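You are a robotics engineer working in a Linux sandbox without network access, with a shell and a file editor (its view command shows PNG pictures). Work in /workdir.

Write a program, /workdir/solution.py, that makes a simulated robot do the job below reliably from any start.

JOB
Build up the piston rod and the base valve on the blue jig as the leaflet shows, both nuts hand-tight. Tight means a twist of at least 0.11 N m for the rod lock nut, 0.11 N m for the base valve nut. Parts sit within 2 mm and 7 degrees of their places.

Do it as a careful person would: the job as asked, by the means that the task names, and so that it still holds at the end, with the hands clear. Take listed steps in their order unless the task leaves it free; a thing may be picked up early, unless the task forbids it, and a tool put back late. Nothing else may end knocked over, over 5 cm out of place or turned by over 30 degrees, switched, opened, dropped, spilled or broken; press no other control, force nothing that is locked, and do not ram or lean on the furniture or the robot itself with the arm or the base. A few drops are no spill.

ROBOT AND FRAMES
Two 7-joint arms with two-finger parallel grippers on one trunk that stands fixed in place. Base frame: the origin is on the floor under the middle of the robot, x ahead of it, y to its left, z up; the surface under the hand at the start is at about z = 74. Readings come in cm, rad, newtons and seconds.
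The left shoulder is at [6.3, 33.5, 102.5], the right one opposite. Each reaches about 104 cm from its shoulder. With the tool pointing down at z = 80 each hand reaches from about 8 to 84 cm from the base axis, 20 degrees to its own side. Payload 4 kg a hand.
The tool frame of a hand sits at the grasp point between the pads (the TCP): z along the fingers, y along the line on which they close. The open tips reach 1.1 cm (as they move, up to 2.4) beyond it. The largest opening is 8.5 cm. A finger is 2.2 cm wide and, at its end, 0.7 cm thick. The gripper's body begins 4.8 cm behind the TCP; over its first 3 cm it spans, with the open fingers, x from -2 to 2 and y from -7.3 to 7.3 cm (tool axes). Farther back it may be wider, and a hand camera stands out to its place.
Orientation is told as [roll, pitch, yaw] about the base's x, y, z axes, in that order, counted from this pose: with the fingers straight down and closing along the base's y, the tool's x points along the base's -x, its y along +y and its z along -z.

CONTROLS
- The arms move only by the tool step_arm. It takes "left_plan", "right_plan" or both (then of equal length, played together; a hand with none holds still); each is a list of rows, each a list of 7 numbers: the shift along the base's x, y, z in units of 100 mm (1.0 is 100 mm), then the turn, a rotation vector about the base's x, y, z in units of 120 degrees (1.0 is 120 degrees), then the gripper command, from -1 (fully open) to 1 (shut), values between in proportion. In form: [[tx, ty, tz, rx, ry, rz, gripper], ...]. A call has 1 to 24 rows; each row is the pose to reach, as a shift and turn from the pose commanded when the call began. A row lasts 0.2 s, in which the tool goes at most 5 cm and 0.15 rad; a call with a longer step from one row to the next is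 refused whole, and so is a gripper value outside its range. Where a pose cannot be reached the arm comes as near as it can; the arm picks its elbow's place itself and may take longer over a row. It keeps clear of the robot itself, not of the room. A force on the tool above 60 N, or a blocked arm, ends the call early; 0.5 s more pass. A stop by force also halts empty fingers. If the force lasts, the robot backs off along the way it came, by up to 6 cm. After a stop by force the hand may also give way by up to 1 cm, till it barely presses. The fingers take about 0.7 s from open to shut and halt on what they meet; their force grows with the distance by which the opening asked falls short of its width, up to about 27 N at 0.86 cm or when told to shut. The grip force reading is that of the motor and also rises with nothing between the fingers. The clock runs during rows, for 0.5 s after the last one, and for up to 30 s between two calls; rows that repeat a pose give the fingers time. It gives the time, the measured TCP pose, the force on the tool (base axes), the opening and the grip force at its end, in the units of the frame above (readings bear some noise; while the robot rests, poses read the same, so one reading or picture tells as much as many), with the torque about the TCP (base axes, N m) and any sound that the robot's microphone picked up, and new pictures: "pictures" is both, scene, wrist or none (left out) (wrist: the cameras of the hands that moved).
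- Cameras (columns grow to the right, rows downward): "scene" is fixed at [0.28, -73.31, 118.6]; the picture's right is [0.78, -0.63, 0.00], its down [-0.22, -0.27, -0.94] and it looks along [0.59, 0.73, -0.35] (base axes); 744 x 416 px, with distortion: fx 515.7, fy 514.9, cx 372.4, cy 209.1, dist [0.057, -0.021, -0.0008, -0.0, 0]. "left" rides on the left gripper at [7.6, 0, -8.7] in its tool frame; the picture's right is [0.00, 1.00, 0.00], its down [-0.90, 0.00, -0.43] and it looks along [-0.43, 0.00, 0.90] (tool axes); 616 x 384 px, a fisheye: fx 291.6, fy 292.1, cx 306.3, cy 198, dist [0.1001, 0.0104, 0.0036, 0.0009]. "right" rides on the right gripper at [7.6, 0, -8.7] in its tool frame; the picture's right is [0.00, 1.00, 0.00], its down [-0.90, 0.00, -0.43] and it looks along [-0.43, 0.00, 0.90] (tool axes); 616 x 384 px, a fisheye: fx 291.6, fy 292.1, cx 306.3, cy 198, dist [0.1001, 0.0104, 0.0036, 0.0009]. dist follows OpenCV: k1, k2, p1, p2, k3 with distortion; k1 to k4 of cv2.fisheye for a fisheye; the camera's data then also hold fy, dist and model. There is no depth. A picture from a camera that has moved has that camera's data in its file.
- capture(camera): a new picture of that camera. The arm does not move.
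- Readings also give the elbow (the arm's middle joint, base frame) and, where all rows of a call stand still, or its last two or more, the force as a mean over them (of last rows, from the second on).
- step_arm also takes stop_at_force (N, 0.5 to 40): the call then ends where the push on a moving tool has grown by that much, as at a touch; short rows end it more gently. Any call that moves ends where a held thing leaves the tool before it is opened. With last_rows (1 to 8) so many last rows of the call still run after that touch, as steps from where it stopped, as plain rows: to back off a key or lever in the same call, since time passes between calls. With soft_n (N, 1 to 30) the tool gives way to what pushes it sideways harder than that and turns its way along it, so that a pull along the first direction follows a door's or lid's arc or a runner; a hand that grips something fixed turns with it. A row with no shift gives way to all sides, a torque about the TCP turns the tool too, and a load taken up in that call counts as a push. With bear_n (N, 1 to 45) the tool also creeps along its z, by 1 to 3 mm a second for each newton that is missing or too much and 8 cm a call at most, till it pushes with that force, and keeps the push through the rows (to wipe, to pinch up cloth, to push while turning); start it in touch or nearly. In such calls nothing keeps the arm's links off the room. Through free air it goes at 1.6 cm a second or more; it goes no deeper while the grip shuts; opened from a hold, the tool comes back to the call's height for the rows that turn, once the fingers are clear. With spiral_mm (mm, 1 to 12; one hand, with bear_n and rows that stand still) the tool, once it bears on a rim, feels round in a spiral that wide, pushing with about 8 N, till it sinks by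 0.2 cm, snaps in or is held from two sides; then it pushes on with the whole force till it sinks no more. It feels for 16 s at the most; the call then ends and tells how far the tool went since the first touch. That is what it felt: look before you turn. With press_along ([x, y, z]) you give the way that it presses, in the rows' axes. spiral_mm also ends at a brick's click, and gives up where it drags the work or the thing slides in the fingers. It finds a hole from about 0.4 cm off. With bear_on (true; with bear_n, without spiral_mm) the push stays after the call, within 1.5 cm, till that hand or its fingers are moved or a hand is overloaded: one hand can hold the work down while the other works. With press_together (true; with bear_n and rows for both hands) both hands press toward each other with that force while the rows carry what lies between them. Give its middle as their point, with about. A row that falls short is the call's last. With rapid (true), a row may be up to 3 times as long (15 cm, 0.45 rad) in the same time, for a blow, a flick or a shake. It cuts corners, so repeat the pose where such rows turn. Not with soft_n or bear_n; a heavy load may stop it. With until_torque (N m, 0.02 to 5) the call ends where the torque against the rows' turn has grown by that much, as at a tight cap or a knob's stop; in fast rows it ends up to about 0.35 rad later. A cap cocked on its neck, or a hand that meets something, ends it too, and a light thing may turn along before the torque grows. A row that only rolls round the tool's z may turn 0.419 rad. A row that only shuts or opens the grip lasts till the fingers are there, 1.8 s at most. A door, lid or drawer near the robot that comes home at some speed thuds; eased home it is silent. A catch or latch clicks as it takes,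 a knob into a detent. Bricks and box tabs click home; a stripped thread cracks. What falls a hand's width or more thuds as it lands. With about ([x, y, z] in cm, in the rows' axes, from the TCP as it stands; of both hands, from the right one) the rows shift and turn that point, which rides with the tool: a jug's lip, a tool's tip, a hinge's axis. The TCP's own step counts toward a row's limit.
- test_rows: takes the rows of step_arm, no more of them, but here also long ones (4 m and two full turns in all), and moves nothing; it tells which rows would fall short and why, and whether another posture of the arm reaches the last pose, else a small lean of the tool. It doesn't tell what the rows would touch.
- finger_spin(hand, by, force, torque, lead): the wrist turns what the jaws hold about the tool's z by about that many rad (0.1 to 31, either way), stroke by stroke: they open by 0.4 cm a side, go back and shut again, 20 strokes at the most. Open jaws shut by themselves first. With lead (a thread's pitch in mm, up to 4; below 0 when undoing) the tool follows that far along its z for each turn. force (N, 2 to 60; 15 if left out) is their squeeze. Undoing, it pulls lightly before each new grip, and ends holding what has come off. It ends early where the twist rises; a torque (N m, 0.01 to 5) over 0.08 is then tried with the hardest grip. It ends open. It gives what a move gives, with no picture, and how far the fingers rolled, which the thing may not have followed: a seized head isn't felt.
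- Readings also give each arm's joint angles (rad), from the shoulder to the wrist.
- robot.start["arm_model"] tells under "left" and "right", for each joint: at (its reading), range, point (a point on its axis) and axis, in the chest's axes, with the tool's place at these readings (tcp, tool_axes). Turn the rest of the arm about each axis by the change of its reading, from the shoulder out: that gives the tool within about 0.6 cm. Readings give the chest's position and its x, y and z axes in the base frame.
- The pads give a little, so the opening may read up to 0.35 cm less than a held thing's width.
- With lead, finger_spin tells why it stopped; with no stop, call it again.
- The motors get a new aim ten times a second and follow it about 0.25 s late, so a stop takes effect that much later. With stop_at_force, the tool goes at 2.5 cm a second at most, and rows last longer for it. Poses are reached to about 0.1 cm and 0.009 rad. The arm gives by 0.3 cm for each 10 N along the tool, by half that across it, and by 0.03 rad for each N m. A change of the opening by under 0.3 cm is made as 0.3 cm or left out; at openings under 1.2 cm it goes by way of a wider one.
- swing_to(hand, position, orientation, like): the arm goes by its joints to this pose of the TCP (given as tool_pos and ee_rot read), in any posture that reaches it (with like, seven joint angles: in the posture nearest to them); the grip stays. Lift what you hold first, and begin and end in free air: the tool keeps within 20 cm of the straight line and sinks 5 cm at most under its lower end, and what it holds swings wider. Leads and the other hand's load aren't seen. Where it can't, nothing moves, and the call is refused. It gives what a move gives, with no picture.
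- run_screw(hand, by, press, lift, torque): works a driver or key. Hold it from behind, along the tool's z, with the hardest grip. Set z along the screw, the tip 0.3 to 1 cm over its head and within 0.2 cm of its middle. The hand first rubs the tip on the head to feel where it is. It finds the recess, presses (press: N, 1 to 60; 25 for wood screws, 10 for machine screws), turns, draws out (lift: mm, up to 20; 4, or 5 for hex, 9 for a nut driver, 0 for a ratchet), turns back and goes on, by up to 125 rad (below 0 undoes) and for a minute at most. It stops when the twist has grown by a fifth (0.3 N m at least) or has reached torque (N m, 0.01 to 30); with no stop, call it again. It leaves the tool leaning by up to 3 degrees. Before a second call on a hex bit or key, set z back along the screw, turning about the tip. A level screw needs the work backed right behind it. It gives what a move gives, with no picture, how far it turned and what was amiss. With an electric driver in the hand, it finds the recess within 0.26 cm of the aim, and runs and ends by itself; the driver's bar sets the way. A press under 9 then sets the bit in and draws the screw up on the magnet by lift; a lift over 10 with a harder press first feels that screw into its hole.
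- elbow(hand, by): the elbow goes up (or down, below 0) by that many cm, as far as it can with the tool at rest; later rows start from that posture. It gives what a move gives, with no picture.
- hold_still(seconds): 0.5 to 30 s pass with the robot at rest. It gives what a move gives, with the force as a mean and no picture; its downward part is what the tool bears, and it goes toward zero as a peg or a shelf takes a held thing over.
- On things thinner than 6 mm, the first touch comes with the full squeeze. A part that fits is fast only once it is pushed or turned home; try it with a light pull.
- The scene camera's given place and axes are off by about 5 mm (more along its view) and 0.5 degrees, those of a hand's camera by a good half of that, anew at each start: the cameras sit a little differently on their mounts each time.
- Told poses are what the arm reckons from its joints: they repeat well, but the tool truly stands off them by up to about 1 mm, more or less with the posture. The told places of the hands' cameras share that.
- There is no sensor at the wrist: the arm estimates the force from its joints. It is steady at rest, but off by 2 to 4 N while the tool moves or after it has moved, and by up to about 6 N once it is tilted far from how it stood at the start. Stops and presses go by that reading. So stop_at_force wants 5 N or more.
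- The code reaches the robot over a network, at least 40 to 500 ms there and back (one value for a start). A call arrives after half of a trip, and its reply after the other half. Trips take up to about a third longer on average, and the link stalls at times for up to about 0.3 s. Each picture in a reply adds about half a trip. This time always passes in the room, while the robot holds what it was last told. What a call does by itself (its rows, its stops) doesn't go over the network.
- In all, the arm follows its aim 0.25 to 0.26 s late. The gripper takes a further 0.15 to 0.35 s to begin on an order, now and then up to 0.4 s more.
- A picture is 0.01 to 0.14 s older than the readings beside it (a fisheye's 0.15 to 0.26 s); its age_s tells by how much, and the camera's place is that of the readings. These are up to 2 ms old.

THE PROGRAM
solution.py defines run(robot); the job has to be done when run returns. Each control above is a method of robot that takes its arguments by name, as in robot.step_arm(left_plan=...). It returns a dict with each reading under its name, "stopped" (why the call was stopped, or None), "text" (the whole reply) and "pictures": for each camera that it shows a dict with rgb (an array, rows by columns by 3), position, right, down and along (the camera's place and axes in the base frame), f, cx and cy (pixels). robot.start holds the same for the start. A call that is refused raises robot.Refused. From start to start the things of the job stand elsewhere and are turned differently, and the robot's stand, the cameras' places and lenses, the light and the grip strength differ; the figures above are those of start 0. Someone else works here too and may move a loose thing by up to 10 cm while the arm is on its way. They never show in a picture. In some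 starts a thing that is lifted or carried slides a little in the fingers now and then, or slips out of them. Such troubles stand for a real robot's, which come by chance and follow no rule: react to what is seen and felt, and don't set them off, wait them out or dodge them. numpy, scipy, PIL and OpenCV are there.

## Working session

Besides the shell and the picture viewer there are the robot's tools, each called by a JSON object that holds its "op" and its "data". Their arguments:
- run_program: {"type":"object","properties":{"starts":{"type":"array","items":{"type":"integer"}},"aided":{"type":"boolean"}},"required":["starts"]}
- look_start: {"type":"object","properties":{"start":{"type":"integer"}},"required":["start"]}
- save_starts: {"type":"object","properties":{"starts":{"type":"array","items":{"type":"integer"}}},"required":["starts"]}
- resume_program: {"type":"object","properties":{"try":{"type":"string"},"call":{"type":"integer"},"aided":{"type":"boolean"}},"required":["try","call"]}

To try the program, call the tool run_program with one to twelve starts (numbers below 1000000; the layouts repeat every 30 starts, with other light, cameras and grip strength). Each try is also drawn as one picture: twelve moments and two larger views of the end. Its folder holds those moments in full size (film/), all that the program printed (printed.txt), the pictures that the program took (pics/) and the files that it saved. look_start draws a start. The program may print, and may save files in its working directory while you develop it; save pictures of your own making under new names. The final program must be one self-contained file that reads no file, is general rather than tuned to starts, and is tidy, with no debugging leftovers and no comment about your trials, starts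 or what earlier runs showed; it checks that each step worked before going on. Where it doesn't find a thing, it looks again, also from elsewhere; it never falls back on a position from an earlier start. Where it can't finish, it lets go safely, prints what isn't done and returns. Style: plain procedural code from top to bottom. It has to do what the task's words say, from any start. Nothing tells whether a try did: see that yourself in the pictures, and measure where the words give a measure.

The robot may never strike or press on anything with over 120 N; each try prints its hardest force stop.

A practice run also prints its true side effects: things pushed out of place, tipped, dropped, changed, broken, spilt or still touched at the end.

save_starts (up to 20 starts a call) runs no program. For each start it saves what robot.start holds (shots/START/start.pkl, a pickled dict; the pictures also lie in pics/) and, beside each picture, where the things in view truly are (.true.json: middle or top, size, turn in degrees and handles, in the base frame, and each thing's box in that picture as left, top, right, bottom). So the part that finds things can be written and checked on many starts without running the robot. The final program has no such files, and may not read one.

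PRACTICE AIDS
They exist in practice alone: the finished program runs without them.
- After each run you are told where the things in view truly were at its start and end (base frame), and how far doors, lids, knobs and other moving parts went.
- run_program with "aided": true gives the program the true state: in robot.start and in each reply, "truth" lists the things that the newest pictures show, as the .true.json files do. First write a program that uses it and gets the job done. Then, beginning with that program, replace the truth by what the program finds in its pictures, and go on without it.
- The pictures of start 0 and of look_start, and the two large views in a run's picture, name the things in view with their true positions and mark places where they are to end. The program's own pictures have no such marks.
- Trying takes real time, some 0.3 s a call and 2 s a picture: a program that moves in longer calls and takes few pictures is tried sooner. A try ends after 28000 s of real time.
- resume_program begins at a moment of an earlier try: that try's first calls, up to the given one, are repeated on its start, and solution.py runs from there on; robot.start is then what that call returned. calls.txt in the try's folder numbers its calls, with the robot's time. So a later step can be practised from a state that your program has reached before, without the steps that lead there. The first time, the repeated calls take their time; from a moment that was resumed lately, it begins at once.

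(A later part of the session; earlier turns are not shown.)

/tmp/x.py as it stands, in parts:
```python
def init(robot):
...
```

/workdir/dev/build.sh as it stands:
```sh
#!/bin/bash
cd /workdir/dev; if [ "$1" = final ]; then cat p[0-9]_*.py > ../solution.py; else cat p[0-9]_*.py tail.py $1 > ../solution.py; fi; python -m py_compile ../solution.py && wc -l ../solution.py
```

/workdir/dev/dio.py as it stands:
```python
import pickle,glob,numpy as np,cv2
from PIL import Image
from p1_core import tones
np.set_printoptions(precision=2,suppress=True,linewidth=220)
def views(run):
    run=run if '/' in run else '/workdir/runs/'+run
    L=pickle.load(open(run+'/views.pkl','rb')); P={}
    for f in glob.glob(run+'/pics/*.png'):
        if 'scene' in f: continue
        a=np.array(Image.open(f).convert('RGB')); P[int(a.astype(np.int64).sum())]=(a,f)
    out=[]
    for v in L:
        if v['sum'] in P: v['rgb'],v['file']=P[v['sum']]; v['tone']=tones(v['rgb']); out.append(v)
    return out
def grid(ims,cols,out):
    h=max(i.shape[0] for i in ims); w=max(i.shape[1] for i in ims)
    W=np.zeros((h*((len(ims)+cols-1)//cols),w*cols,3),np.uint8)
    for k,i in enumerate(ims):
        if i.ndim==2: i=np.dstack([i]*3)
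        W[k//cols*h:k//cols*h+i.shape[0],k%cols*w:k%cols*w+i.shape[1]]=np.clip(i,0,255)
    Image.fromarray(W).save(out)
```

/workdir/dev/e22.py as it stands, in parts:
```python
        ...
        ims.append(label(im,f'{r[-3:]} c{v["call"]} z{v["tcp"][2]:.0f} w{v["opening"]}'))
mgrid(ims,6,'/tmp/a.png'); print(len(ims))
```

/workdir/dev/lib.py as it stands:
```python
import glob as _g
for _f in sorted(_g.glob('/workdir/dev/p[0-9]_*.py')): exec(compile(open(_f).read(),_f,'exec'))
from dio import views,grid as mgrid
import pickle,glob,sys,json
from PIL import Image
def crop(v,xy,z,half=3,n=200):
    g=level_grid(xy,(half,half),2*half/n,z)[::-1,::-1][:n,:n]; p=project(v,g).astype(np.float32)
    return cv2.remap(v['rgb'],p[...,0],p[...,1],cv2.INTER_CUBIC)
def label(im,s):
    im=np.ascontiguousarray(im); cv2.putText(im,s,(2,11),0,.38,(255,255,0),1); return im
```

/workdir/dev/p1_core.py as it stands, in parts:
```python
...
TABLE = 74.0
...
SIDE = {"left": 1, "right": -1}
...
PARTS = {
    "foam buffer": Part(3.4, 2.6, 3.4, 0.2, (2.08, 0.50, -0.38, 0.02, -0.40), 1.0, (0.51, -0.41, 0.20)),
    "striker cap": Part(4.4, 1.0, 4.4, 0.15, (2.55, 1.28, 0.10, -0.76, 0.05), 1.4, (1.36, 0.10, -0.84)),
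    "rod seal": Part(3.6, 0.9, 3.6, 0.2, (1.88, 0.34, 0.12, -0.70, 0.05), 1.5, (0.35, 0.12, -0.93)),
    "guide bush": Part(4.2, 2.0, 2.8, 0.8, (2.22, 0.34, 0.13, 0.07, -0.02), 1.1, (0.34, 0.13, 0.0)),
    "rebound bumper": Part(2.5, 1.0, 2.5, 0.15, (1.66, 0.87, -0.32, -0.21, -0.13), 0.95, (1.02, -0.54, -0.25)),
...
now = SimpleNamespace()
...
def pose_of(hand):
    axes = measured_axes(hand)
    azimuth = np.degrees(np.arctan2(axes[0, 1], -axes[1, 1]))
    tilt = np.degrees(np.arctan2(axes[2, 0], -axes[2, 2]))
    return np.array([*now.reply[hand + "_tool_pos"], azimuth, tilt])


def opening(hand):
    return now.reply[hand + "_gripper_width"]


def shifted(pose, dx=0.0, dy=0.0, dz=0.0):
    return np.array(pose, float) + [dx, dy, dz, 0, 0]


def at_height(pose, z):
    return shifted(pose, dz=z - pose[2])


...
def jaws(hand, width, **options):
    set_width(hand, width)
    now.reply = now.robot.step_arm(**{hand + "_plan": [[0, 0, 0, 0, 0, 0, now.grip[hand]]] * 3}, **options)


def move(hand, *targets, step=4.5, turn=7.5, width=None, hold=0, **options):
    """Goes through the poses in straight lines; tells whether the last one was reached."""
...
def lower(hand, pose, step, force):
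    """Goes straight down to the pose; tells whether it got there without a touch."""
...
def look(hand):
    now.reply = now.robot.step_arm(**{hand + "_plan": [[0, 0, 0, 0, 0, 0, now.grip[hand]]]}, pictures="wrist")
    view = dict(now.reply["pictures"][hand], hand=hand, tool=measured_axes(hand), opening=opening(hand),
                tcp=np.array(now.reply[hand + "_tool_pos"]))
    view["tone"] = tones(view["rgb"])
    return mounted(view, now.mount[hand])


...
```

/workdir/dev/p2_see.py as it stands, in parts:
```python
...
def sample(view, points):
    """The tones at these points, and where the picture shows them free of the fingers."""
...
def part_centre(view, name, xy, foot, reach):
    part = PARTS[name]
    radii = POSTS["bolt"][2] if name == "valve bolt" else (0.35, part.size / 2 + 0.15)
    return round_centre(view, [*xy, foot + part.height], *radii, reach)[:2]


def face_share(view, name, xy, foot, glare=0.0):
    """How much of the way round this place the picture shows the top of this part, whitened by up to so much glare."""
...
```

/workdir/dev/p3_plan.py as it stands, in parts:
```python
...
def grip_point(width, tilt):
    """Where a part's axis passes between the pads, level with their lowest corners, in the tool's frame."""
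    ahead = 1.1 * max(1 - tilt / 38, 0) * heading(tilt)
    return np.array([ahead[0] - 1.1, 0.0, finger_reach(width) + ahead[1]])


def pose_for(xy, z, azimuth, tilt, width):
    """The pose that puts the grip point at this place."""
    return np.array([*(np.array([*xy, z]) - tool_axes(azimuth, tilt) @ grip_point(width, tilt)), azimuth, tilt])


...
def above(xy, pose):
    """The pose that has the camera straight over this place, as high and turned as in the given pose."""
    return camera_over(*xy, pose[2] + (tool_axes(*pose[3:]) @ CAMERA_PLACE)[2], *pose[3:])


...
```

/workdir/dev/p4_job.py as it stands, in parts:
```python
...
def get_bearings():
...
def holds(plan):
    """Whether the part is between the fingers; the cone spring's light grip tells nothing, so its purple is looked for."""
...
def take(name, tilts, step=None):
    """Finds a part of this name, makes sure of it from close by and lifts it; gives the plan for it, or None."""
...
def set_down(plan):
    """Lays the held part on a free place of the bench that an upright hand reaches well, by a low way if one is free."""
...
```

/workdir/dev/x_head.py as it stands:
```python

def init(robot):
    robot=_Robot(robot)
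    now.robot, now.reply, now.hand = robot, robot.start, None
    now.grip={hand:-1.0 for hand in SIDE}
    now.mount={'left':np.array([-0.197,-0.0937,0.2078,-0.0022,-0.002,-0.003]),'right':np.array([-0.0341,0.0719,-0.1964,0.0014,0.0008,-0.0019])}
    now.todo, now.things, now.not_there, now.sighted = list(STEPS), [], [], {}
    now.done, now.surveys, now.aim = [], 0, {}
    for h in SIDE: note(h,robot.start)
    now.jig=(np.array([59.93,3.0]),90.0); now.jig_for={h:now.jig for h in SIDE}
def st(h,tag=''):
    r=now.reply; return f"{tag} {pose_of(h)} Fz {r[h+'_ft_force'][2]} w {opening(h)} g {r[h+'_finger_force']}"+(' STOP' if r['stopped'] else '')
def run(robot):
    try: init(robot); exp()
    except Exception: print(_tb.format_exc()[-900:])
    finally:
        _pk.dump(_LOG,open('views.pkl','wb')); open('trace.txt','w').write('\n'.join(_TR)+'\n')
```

```bash
cd /workdir; awk '$1>=590 && $1<=725' runs/030_start260/trace.txt | grep -v "lower \|sight\|choose" | cut -c1-190 | tail -48
```

```text
 648 1158.2  offset_in_hand (<large disc [ 70.46 -18.24] right t38 10/30 post [59.91 -2.5 ]>) -> [-0.02  0.03]
 649 1160.0  >thread_on (<large disc [ 70.46 -18.24] right t38 10/30 post [59.93 -2.53]>,(large disc,bolt,5.50))
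 654 1167.0   ease_past (<large disc [ 70.46 -18.24] right t38 10/30 post [59.93 -2.53]>,81.65,80.15,False) -> True
 655 1168.2  thread_on  -> True
 659 1174.9   face_share (view,large disc,[59.91 -2.5 ],79.50) -> 0.85
 659 1174.9  is_seated (view,(large disc,bolt,5.50),[59.91 -2.5 ]) -> True
 659 1174.9 fit  -> True
 659 1174.9 >fit ((cone spring,bolt,5.70))
 659 1174.9  >take (cone spring,(0,4,7),(cone spring,bolt,5.70))
 668 1195.7   part_centre (view,cone spring,[ 63.37 -36.49],74.00,0.84) -> [ 63.36 -36.52]
 668 1195.7   face_share (view,cone spring,[ 63.36 -36.52],74.00) -> 1.00
 668 1195.7   strangers_near (view,<name=cone spring xy=[ 63.36 -36.52] foot=74.00 corner=None barred=()>) -> False
 668 1195.7   >grasp (<cone spring [ 63.36 -36.52] right t0 60/30 post [59.92 -2.48]>)
 670 1200.8    >wedge (right,[ 63.36 -36.52  76.55  60.     0.  ])
 679 1208.8    wedge  -> None
 682 1212.8    holds (<cone spring [ 63.36 -36.52] right t0 60/30 post [59.92 -2.48]>) -> True
 682 1212.8   grasp  -> True
 682 1212.8  take  -> <cone spring [ 63.36 -36.52] right t0 60/30 post [59.92 -2.48]>
 686 1223.2  holds (<cone spring [ 63.36 -36.52] right t0 60/30 post [59.92 -2.48]>) -> True
 687 1224.0   part_centre (view,cone spring,[54.71 -5.44],82.94,0.60) -> [55.28 -5.13]
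 687 1224.0  offset_in_hand (<cone spring [ 63.36 -36.52] right t0 60/30 post [59.92 -2.48]>) -> [0.57 0.31]
 687 1224.0  >set_down (<cone spring [ 63.36 -36.52] right t0 60/30 post [59.92 -2.48]>)
 692 1238.2  set_down  -> None
 692 1238.2 fit  -> False
 692 1238.2 >fit ((cone spring,bolt,5.70))
 692 1238.2  >take (cone spring,(0,4,7),(cone spring,bolt,5.70))
 695 1243.3   part_centre (view,cone spring,[ 48. -12.],74.00,0.84) -> [ 47.99 -11.94]
 695 1243.3   face_share (view,cone spring,[ 47.99 -11.94],74.00) -> 1.00
 695 1243.3   strangers_near (view,<name=cone spring xy=[ 47.99 -11.94] foot=74.00 corner=None barred=()>) -> False
 695 1243.3   >grasp (<cone spring [ 47.99 -11.94] right t0 30/30 post [59.92 -2.48]>)
 697 1248.1    >wedge (right,[ 47.99 -11.94  76.55  30.     0.  ])
 705 1254.6    wedge  -> None
 708 1258.7    holds (<cone spring [ 47.99 -11.94] right t0 30/30 post [59.92 -2.48]>) -> True
 708 1258.7   grasp  -> True
 708 1258.7  take  -> <cone spring [ 47.99 -11.94] right t0 30/30 post [59.92 -2.48]>
 712 1266.3  holds (<cone spring [ 47.99 -11.94] right t0 30/30 post [59.92 -2.48]>) -> True
 713 1267.1   part_centre (view,cone spring,[54.74 -5.51],82.97,0.60) -> [55.36 -5.17]
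 713 1267.1  offset_in_hand (<cone spring [ 47.99 -11.94] right t0 30/30 post [59.92 -2.48]>) -> [0.62 0.34]
 713 1267.1  >set_down (<cone spring [ 47.99 -11.94] right t0 30/30 post [59.92 -2.48]>)
 718 1281.5  set_down  -> None
 718 1281.5 fit  -> False
 718 1281.5 >fit ((cone spring,bolt,5.70))
 718 1281.5  >take (cone spring,(0,4,7),(cone spring,bolt,5.70))
 721 1286.6   part_centre (view,cone spring,[ 48. -12.],74.00,0.84) -> [ 47.99 -12.02]
 721 1286.6   face_share (view,cone spring,[ 47.99 -12.02],74.00) -> 1.00
 721 1286.6   strangers_near (view,<name=cone spring xy=[ 47.99 -12.02] foot=74.00 corner=None barred=()>) -> False
 721 1286.6   >grasp (<cone spring [ 47.99 -12.02] right t0 30/30 post [59.92 -2.48]>)
 723 1291.7    >wedge (right,[ 47.99 -12.02  76.55  30.     0.  ])
```

```bash
cd /workdir/dev; cat > e26.py <<'EOF'
from lib import *
ims=[]
for r,name,xy in (('253','foam',None),('254','bolt',(58.3,-12)),('256','large',(72.9,-33.3)),('256','small',(67.4,-32.5)),('257','large',(66.2,-11.8)),('261','top-out',(80.7,-3.9)),('259','cone',(66.9,7.5))):
    V=views('030_start'+r)
    if xy is None:
        for v in V[30:60]:
            t=[t for t in (v['truth'] or []) if name in t['name']]
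            if t and v['tag']!='survey': print(v['call'],v['tag'],{k:x for k,x in t[0].items() if k in('centre','yaw','tilt')})
        xy=[t for v in V[50:60] for t in v['truth'] if name in t['name']][-1]['centre'][:2]; V=V[50:60]
    else: V=V[-30:]
    V=[v for v in V if sample(v,np.array([[[*xy,75.]]]))[1].all()]
    V.sort(key=lambda v:np.linalg.norm(v['place']-[*xy,75]))
    ts=[t for t in V[0]['truth'] if name in t['name'] and np.hypot(*np.subtract(t['centre'][:2],xy))<2]; print(r,ts[:1])
    for v in V[:2]: ims.append(label(crop(v,xy,75,7,240),f'{r} {name}'))
mgrid(ims,5,'/tmp/a.png')
EOF
python e26.py 2>&1 | cut -c1-330
```

```text
105 take {'centre': [33.0, 30.0, 75.7], 'yaw': 142.0, 'tilt': 90}
115 offset_in_hand {'centre': [55.2, 3.6, 97.4], 'yaw': 115.0, 'tilt': 90}
153 take {'centre': [35.8, 6.0, 75.6], 'yaw': 102.0, 'tilt': 90}
164 take {'centre': [35.8, 6.0, 75.6], 'yaw': 90.0, 'tilt': 90}
175 take {'centre': [35.8, 6.0, 75.6], 'yaw': 90.0, 'tilt': 90}
186 take {'centre': [35.8, 6.0, 75.6], 'yaw': 90.0, 'tilt': 90}
197 take {'centre': [35.9, 6.0, 75.6], 'yaw': 90.0, 'tilt': 90}
208 take {'centre': [35.9, 6.0, 75.6], 'yaw': 90.0, 'tilt': 90}
219 take {'centre': [35.9, 6.0, 75.6], 'yaw': 90.0, 'tilt': 90}
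230 take {'centre': [35.9, 6.0, 75.6], 'yaw': 90.0, 'tilt': 90}
241 take {'centre': [36.0, 6.0, 75.6], 'yaw': 90.0, 'tilt': 90}
252 take {'centre': [36.0, 6.0, 75.6], 'yaw': 90.0, 'tilt': 90}
263 take {'centre': [36.0, 6.2, 75.6], 'yaw': 90.0, 'tilt': 90}
274 take {'centre': [36.0, 6.2, 75.6], 'yaw': 90.0, 'tilt': 90}
285 take {'centre': [36.0, 6.2, 75.6], 'yaw': 90.0, 'tilt': 90}
296 take {'centre': [36.1, 6.2, 75.6], 'yaw': 90.0, 'tilt': 90}
307 take {'centre': [36.1, 6.2, 75.6], 'yaw': 90.0, 'tilt': 90}
318 take {'centre': [36.1, 6.2, 75.6], 'yaw': 90.0, 'tilt': 90}
329 take {'centre': [36.1, 6.2, 75.6], 'yaw': 90.0, 'tilt': 90}
340 take {'centre': [36.1, 6.2, 75.6], 'yaw': 90.0, 'tilt': 90}
351 take {'centre': [36.1, 6.2, 75.6], 'yaw': 90.0, 'tilt': 90}
361 take {'centre': [8.3, 16.3, 75.6], 'yaw': -19.0, 'tilt': 90}
365 take {'centre': [8.3, 16.3, 75.6], 'yaw': -19.0, 'tilt': 90}
253 []
254 []
256 [{'name': 'large valve disc', 'centre': [72.9, -33.3, 74.9], 'size': [2.7, 2.7, 0.2], 'yaw': 78.0, 'tilt': 180, 'foot_top_z': [74.8, 75.0]}]
256 [{'name': 'small valve disc', 'centre': [67.4, -32.5, 74.9], 'size': [1.9, 1.9, 0.2], 'yaw': -76.0, 'tilt': 180, 'foot_top_z': [74.8, 75.0]}]
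257 [{'name': 'large valve disc', 'centre': [66.2, -11.8, 75.9], 'size': [2.7, 2.7, 0.2], 'yaw': -57.0, 'tilt': 52, 'foot_top_z': [74.6, 77.3]}]
261 []
259 []
```

View /tmp/a.png

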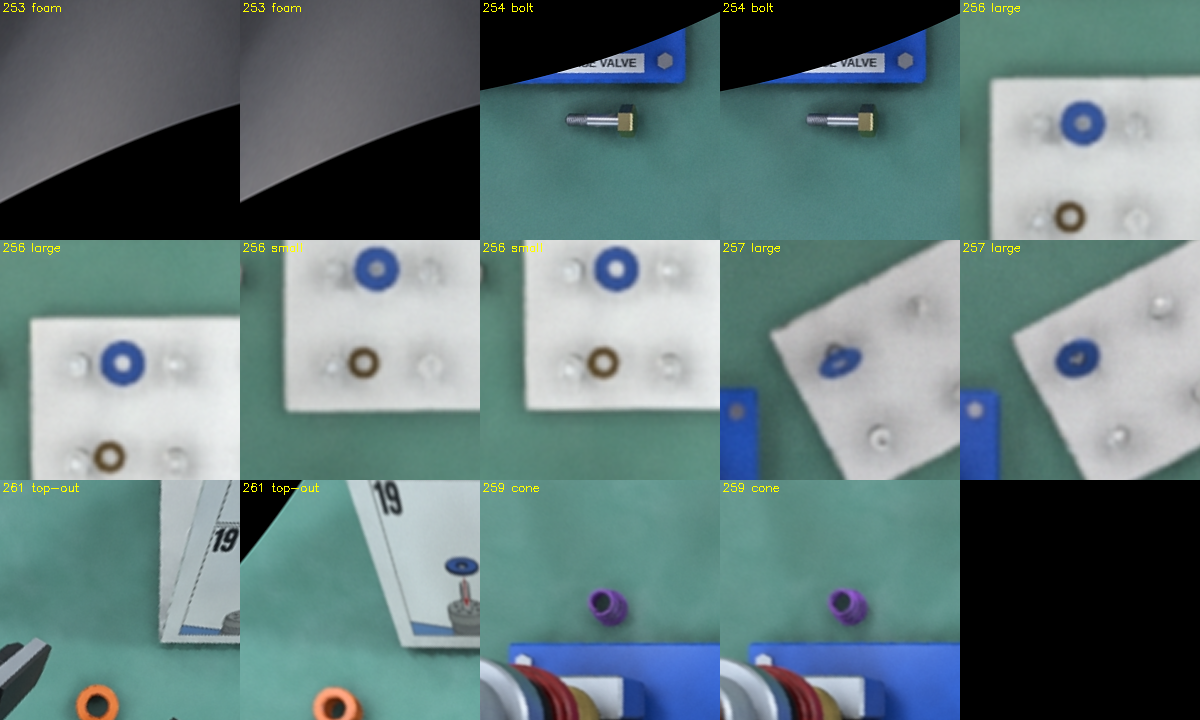

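```bash
cd /workdir/dev; cat > e27.py <<'EOF'
from lib import *
ims=[]
V=views('030_start253')
for c,xy,z in ((105,(33,30),75.7),(115,(55.2,3.6),97.4),(164,(35.8,6),75.6)):
    v=[v for v in V if v['call']==c][0]; ims.append(label(crop(v,xy,z,2.5,200),f'253 {c}'))
V=views('030_start258')
for v in V:
    if v['tag']=='offset_in_hand':
        n=v['step'][0]; t=np.degrees(np.arctan2(v['tool'][2,0],-v['tool'][2,2])); p=v['tcp']+v['tool']@grip_point(PARTS[n].width,max(t,0))
        if 'disc' in n and v['step'][2] not in(16.2,16.4): continue
        ims.append(label(crop(v,p[:2],p[2]-PARTS[n].lift+PARTS[n].height,2.5,200),n))
v=[v for v in V if v['tag']=='fit' and v['step'][0]=='guide bush'][0]
ims.append(label(crop(v,(65,2.5),83.7,2.5,200),'bush')); 
v=[v for v in V if v['tag']=='fit' and v['step'][0]=='foam buffer'][0]
ims.append(label(crop(v,(65,2.5),79.5,2.5,200),'foam')); 
v=[v for v in V if v['tag']=='fit' and v['step'][0]=='striker cap'][0]
ims.append(label(crop(v,(65,2.5),81.3,2.5,200),'cap')); 
v=[v for v in V if v['tag']=='fit' and v['step'][0]=='banded piston'][0]
ims.append(label(crop(v,(65,2.5),91.4,2.5,200),'piston')); 
mgrid(ims,6,'/tmp/a.png')
EOF
python e27.py 2>&1 | cut -c1-330
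```

```text
(no output)
```

View /tmp/a.png

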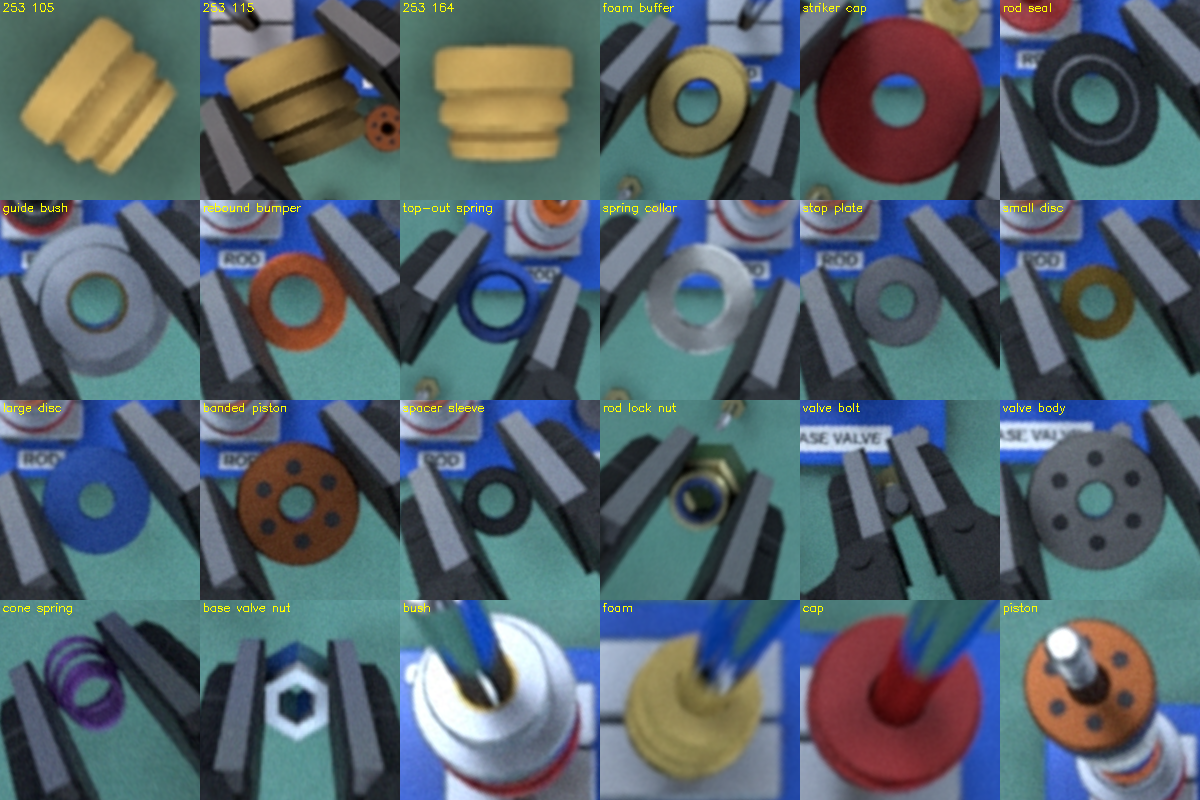

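```bash
cd /workdir/dev
cat > x7.py <<'EOF'
def run(robot):
    try: init(robot); exp()
    except Exception: print(_tb.format_exc()[-900:])
    finally:
        _pk.dump(_LOG,open('views.pkl','wb')); open('trace.txt','w').write('\n'.join(_TR)+'\n')
def exp():
    now.mount={h:np.zeros(6) for h in SIDE}; now.leaflet=now.board=None
    get_bearings()
    for name in ('large disc','small disc'):
        plan=take(name,(38,)); h=plan.hand; set_down(plan); th=now.things[-1]; w=PARTS[name].width
        az=pose_of(h)[3]
        for tilt,up in ((38,0),(38,.08),(0,0),(0,.08),(20,.04),(38,.04)):
            hover=pose_for(th.xy,TABLE+5.5,az,tilt,w)
            move(h,above(th.xy,hover),width=w+3,hold=1); v=look(h); th.xy=part_centre(v,name,th.xy,TABLE,.84); fs=face_share(v,name,th.xy,TABLE)
            hover=pose_for(th.xy,TABLE+5.5,az,tilt,w); grip=pose_for(th.xy,TABLE,az,tilt,w)
            move(h,hover,width=w+.7,hold=3); lower(h,shifted(grip,dz=.6),.4,9); lower(h,shifted(grip,dz=-.5),.05,5)
            z=pose_of(h)[2]-grip[2]; F=now.reply[h+'_ft_force'][2]
            if up: move(h,at_height(grip,pose_of(h)[2]+up))
            z2=pose_of(h)[2]-grip[2]
            jaws(h,w-1); w1=opening(h); F1=now.reply[h+'_ft_force'][2]
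            move(h,shifted(grip,dz=2),step=.3); move(h,hover,step=1.5); move(h,shifted(hover,dx=-4),hover,step=3); v=look(h)
            t=[t for t in _TRUTH[0] if np.hypot(*np.subtract(t['centre'][:2],th.xy))<2.5]
            print(name[:5],tilt,up,f'fs {fs:.1f} touch {z:.2f} F {F} z {z2:.2f} w {w1} F {F1} -> w {opening(h)}',[(x['centre'][2],x['tilt']) for x in t])
            lower(h,shifted(grip,dz=.15),.4,9); jaws(h,w+1); move(h,hover)
        now.things.remove(th); th.name='base valve nut'; now.things.append(th)
EOF
cat x_head.py x7.py > /tmp/x.py; ./build.sh /tmp/x.py
```

```text
1091 ../solution.py
```

{"op": "run_program", "data": {"starts": [258,247], "aided": true}}

```text
start 258: the program ran to its end; ended at 346 s after 150 calls; force stops 0; side effects: none; picture: runs/031_start258/film.png
truly, at the start (base frame, cm): foam buffer middle [70.5, 33.5, 75.3], turned -50.0 degrees; striker cap middle [81.4, 9.4, 74.5], turned 88.0 degrees; rod seal middle [61.2, 31.1, 74.4], turned -42.0 degrees; guide bush middle [49.3, 24.7, 75.0], turned 3.0 degrees; rebound bumper middle [60.6, -16.3, 74.5], turned -82.0 degrees; top-out spring middle [93.6, 20.4, 75.3], turned -146.0 degrees; spring collar middle [73.0, 43.5, 74.4], turned -71.0 degrees; stop plate middle [70.7, -30.1, 76.1], turned -93.0 degrees; small valve disc middle [71.3, -19.0, 76.0], turned -93.0 degrees; large valve disc middle [76.8, -19.2, 76.0], turned -93.0 degrees; banded piston middle [72.9, -38.0, 74.7], turned -134.0 degrees; large valve disc middle [76.6, -24.8, 76.0], turned -93.0 degrees; small valve disc middle [71.0, -24.6, 76.0], turned -93.0 degrees; spacer sleeve middle [77.0, -3.6, 74.5], turned -97.0 degrees; valve body middle [79.6, -42.3, 74.5],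 turned -129.0 degrees; large valve disc middle [76.3, -30.4, 76.0], turned -93.0 degrees
truly, at the end (base frame, cm): foam buffer middle [70.5, 33.5, 75.3], turned -50.0 degrees; striker cap middle [81.4, 9.4, 74.5], turned 88.0 degrees; guide bush middle [49.3, 24.7, 75.0], turned 3.0 degrees; rebound bumper middle [60.6, -16.3, 74.5], turned -82.0 degrees; top-out spring middle [93.6, 20.4, 75.3], turned -146.0 degrees; spring collar middle [73.0, 43.5, 74.4], turned -71.0 degrees; stop plate middle [70.7, -30.1, 76.1], turned -93.0 degrees; small valve disc middle [71.3, -19.0, 76.0], turned -93.0 degrees; large valve disc middle [60.0, -35.6, 74.1], turned -108.0 degrees; banded piston middle [72.9, -38.0, 74.7], turned -134.0 degrees; large valve disc middle [76.6, -24.8, 76.0], turned -93.0 degrees; small valve disc middle [71.0, -24.6, 76.0], turned -93.0 degrees; spacer sleeve middle [77.0, -3.6, 74.5], turned -97.0 degrees; valve body middle [79.6, -42.3, 74.5], turned -129.0 degrees; large valve disc middle [76.3, -30.4, 76.0], turned -93.0 degrees; cone spring middle [50.2, -30.1, 74.6], turned 87.0 degrees
large 38 0 fs 1.0 touch -0.05 F -0.3 z -0.05 w 2.6 F 0.7 -> w 2.6 [(79.6, 0)]
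large 38 0.08 fs 1.0 touch -0.05 F -0.5 z 0.05 w 2.6 F -0.3 -> w 2.6 [(79.6, 0)]
large 0 0 fs 1.0 touch -0.07 F 1.8 z -0.07 w 2.6 F 2.7 -> w 2.6 [(79.6, 0)]
large 0 0.08 fs 1.0 touch -0.09 F 0.5 z 0.03 w 1.73 F 5.0 -> w 1.73 [(74.1, 0)]
large 20 0.04 fs 1.0 touch -0.05 F 0.6 z -0.05 w 2.55 F 1.9 -> w 2.55 [(79.6, 0)]
large 38 0.04 fs 1.0 touch -0.06 F -0.8 z -0.06 w 2.6 F -0.3 -> w 2.6 [(79.6, 0)]
Traceback (most recent call last):
  File "solution.py", line 1068, in run
    try: init(robot); exp()
                      ~~~^^
  File "solution.py", line 1091, in exp
    now.things.remove(th); th.name='base valve nut'; now.things.append(th)
    ~~~~~~~~~~~~~~~~~^^^^
ValueError: The truth value of an array with more than one element is ambiguous. Use a.any() or a.all()

start 247: the program ran to its end; ended at 290 s after 149 calls; force stops 0; side effects: none; picture: runs/031_start247/film.png
truly, at the start (base frame, cm): foam buffer middle [91.5, 22.8, 75.3], turned -88.0 degrees; striker cap middle [42.0, 28.0, 74.5], turned -118.0 degrees; rod seal middle [68.9, 21.6, 74.4], turned -42.0 degrees; guide bush middle [71.4, 11.4, 75.0], turned -139.0 degrees; rebound bumper middle [49.6, -7.8, 74.5], turned -139.0 degrees; top-out spring middle [71.3, -7.9, 75.3], turned 160.0 degrees; spring collar middle [46.5, 6.2, 74.4], turned -79.0 degrees; stop plate middle [56.0, -30.8, 76.1], turned -88.0 degrees; small valve disc middle [55.6, -19.6, 76.0], turned -88.0 degrees; large valve disc middle [61.2, -19.4, 76.0], turned -88.0 degrees; banded piston middle [49.3, 21.3, 74.7], turned 73.0 degrees; large valve disc middle [61.4, -25.0, 76.0], turned -88.0 degrees; small valve disc middle [55.8, -25.2, 76.0], turned -88.0 degrees; spacer sleeve middle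 [39.3, -3.2, 74.5], turned 141.0 degrees; valve body middle [72.4, -33.1, 74.5], turned -34.0 degrees; large valve disc middle [61.6, -30.6, 76.0], turned -88.0 degrees
truly, at the end (base frame, cm): foam buffer middle [91.5, 22.8, 75.3], turned -88.0 degrees; rod seal middle [68.9, 21.6, 74.4], turned -42.0 degrees; guide bush middle [71.4, 11.4, 75.0], turned -139.0 degrees; rebound bumper middle [49.6, -7.8, 74.5], turned -139.0 degrees; top-out spring middle [71.3, -7.9, 75.3], turned 160.0 degrees; spring collar middle [46.5, 6.2, 74.4], turned -79.0 degrees; stop plate middle [56.0, -30.8, 76.1], turned -88.0 degrees; small valve disc middle [55.6, -19.6, 76.0], turned -88.0 degrees; large valve disc middle [61.2, -19.4, 76.0], turned -88.0 degrees; banded piston middle [49.3, 21.3, 74.7], turned 73.0 degrees; large valve disc middle [39.9, -18.0, 74.1], turned -100.0 degrees; small valve disc middle [55.8, -25.2, 76.0], turned -88.0 degrees; spacer sleeve middle [39.3, -3.2, 74.5], turned 141.0 degrees; valve body middle [72.4, -33.1, 74.5], turned -34.0 degrees; large valve disc middle [61.6, -30.6, 76.0], turned -88.0 degrees; cone spring middle [52.9, 3.2, 74.6], turned 45.0 degrees
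large 38 0 fs 1.0 touch -0.04 F 3.3 z -0.04 w 2.6 F 3.9 -> w 2.6 [(79.6, 0)]
large 38 0.08 fs 1.0 touch -0.04 F 0.7 z 0.04 w 2.6 F 1.0 -> w 2.6 [(79.6, 0)]
large 0 0 fs 1.0 touch -0.10 F 2.6 z -0.10 w 2.64 F 2.0 -> w 2.64 [(79.6, 0)]
large 0 0.08 fs 1.0 touch -0.09 F 2.9 z 0.02 w 1.67 F 4.0 -> w 1.63 [(74.1, 0)]
large 20 0.04 fs 1.0 touch -0.06 F 1.5 z -0.06 w 2.6 F 1.7 -> w 2.6 [(79.6, 0)]
large 38 0.04 fs 1.0 touch -0.05 F 1.0 z -0.04 w 2.6 F 1.7 -> w 2.6 [(79.6, 0)]
Traceback (most recent call last):
  File "solution.py", line 1068, in run
    try: init(robot); exp()
                      ~~~^^
  File "solution.py", line 1091, in exp
    now.things.remove(th); th.name='base valve nut'; now.things.append(th)
    ~~~~~~~~~~~~~~~~~^^^^
ValueError: The truth value of an array with more than one element is ambiguous. Use a.any() or a.all()
```

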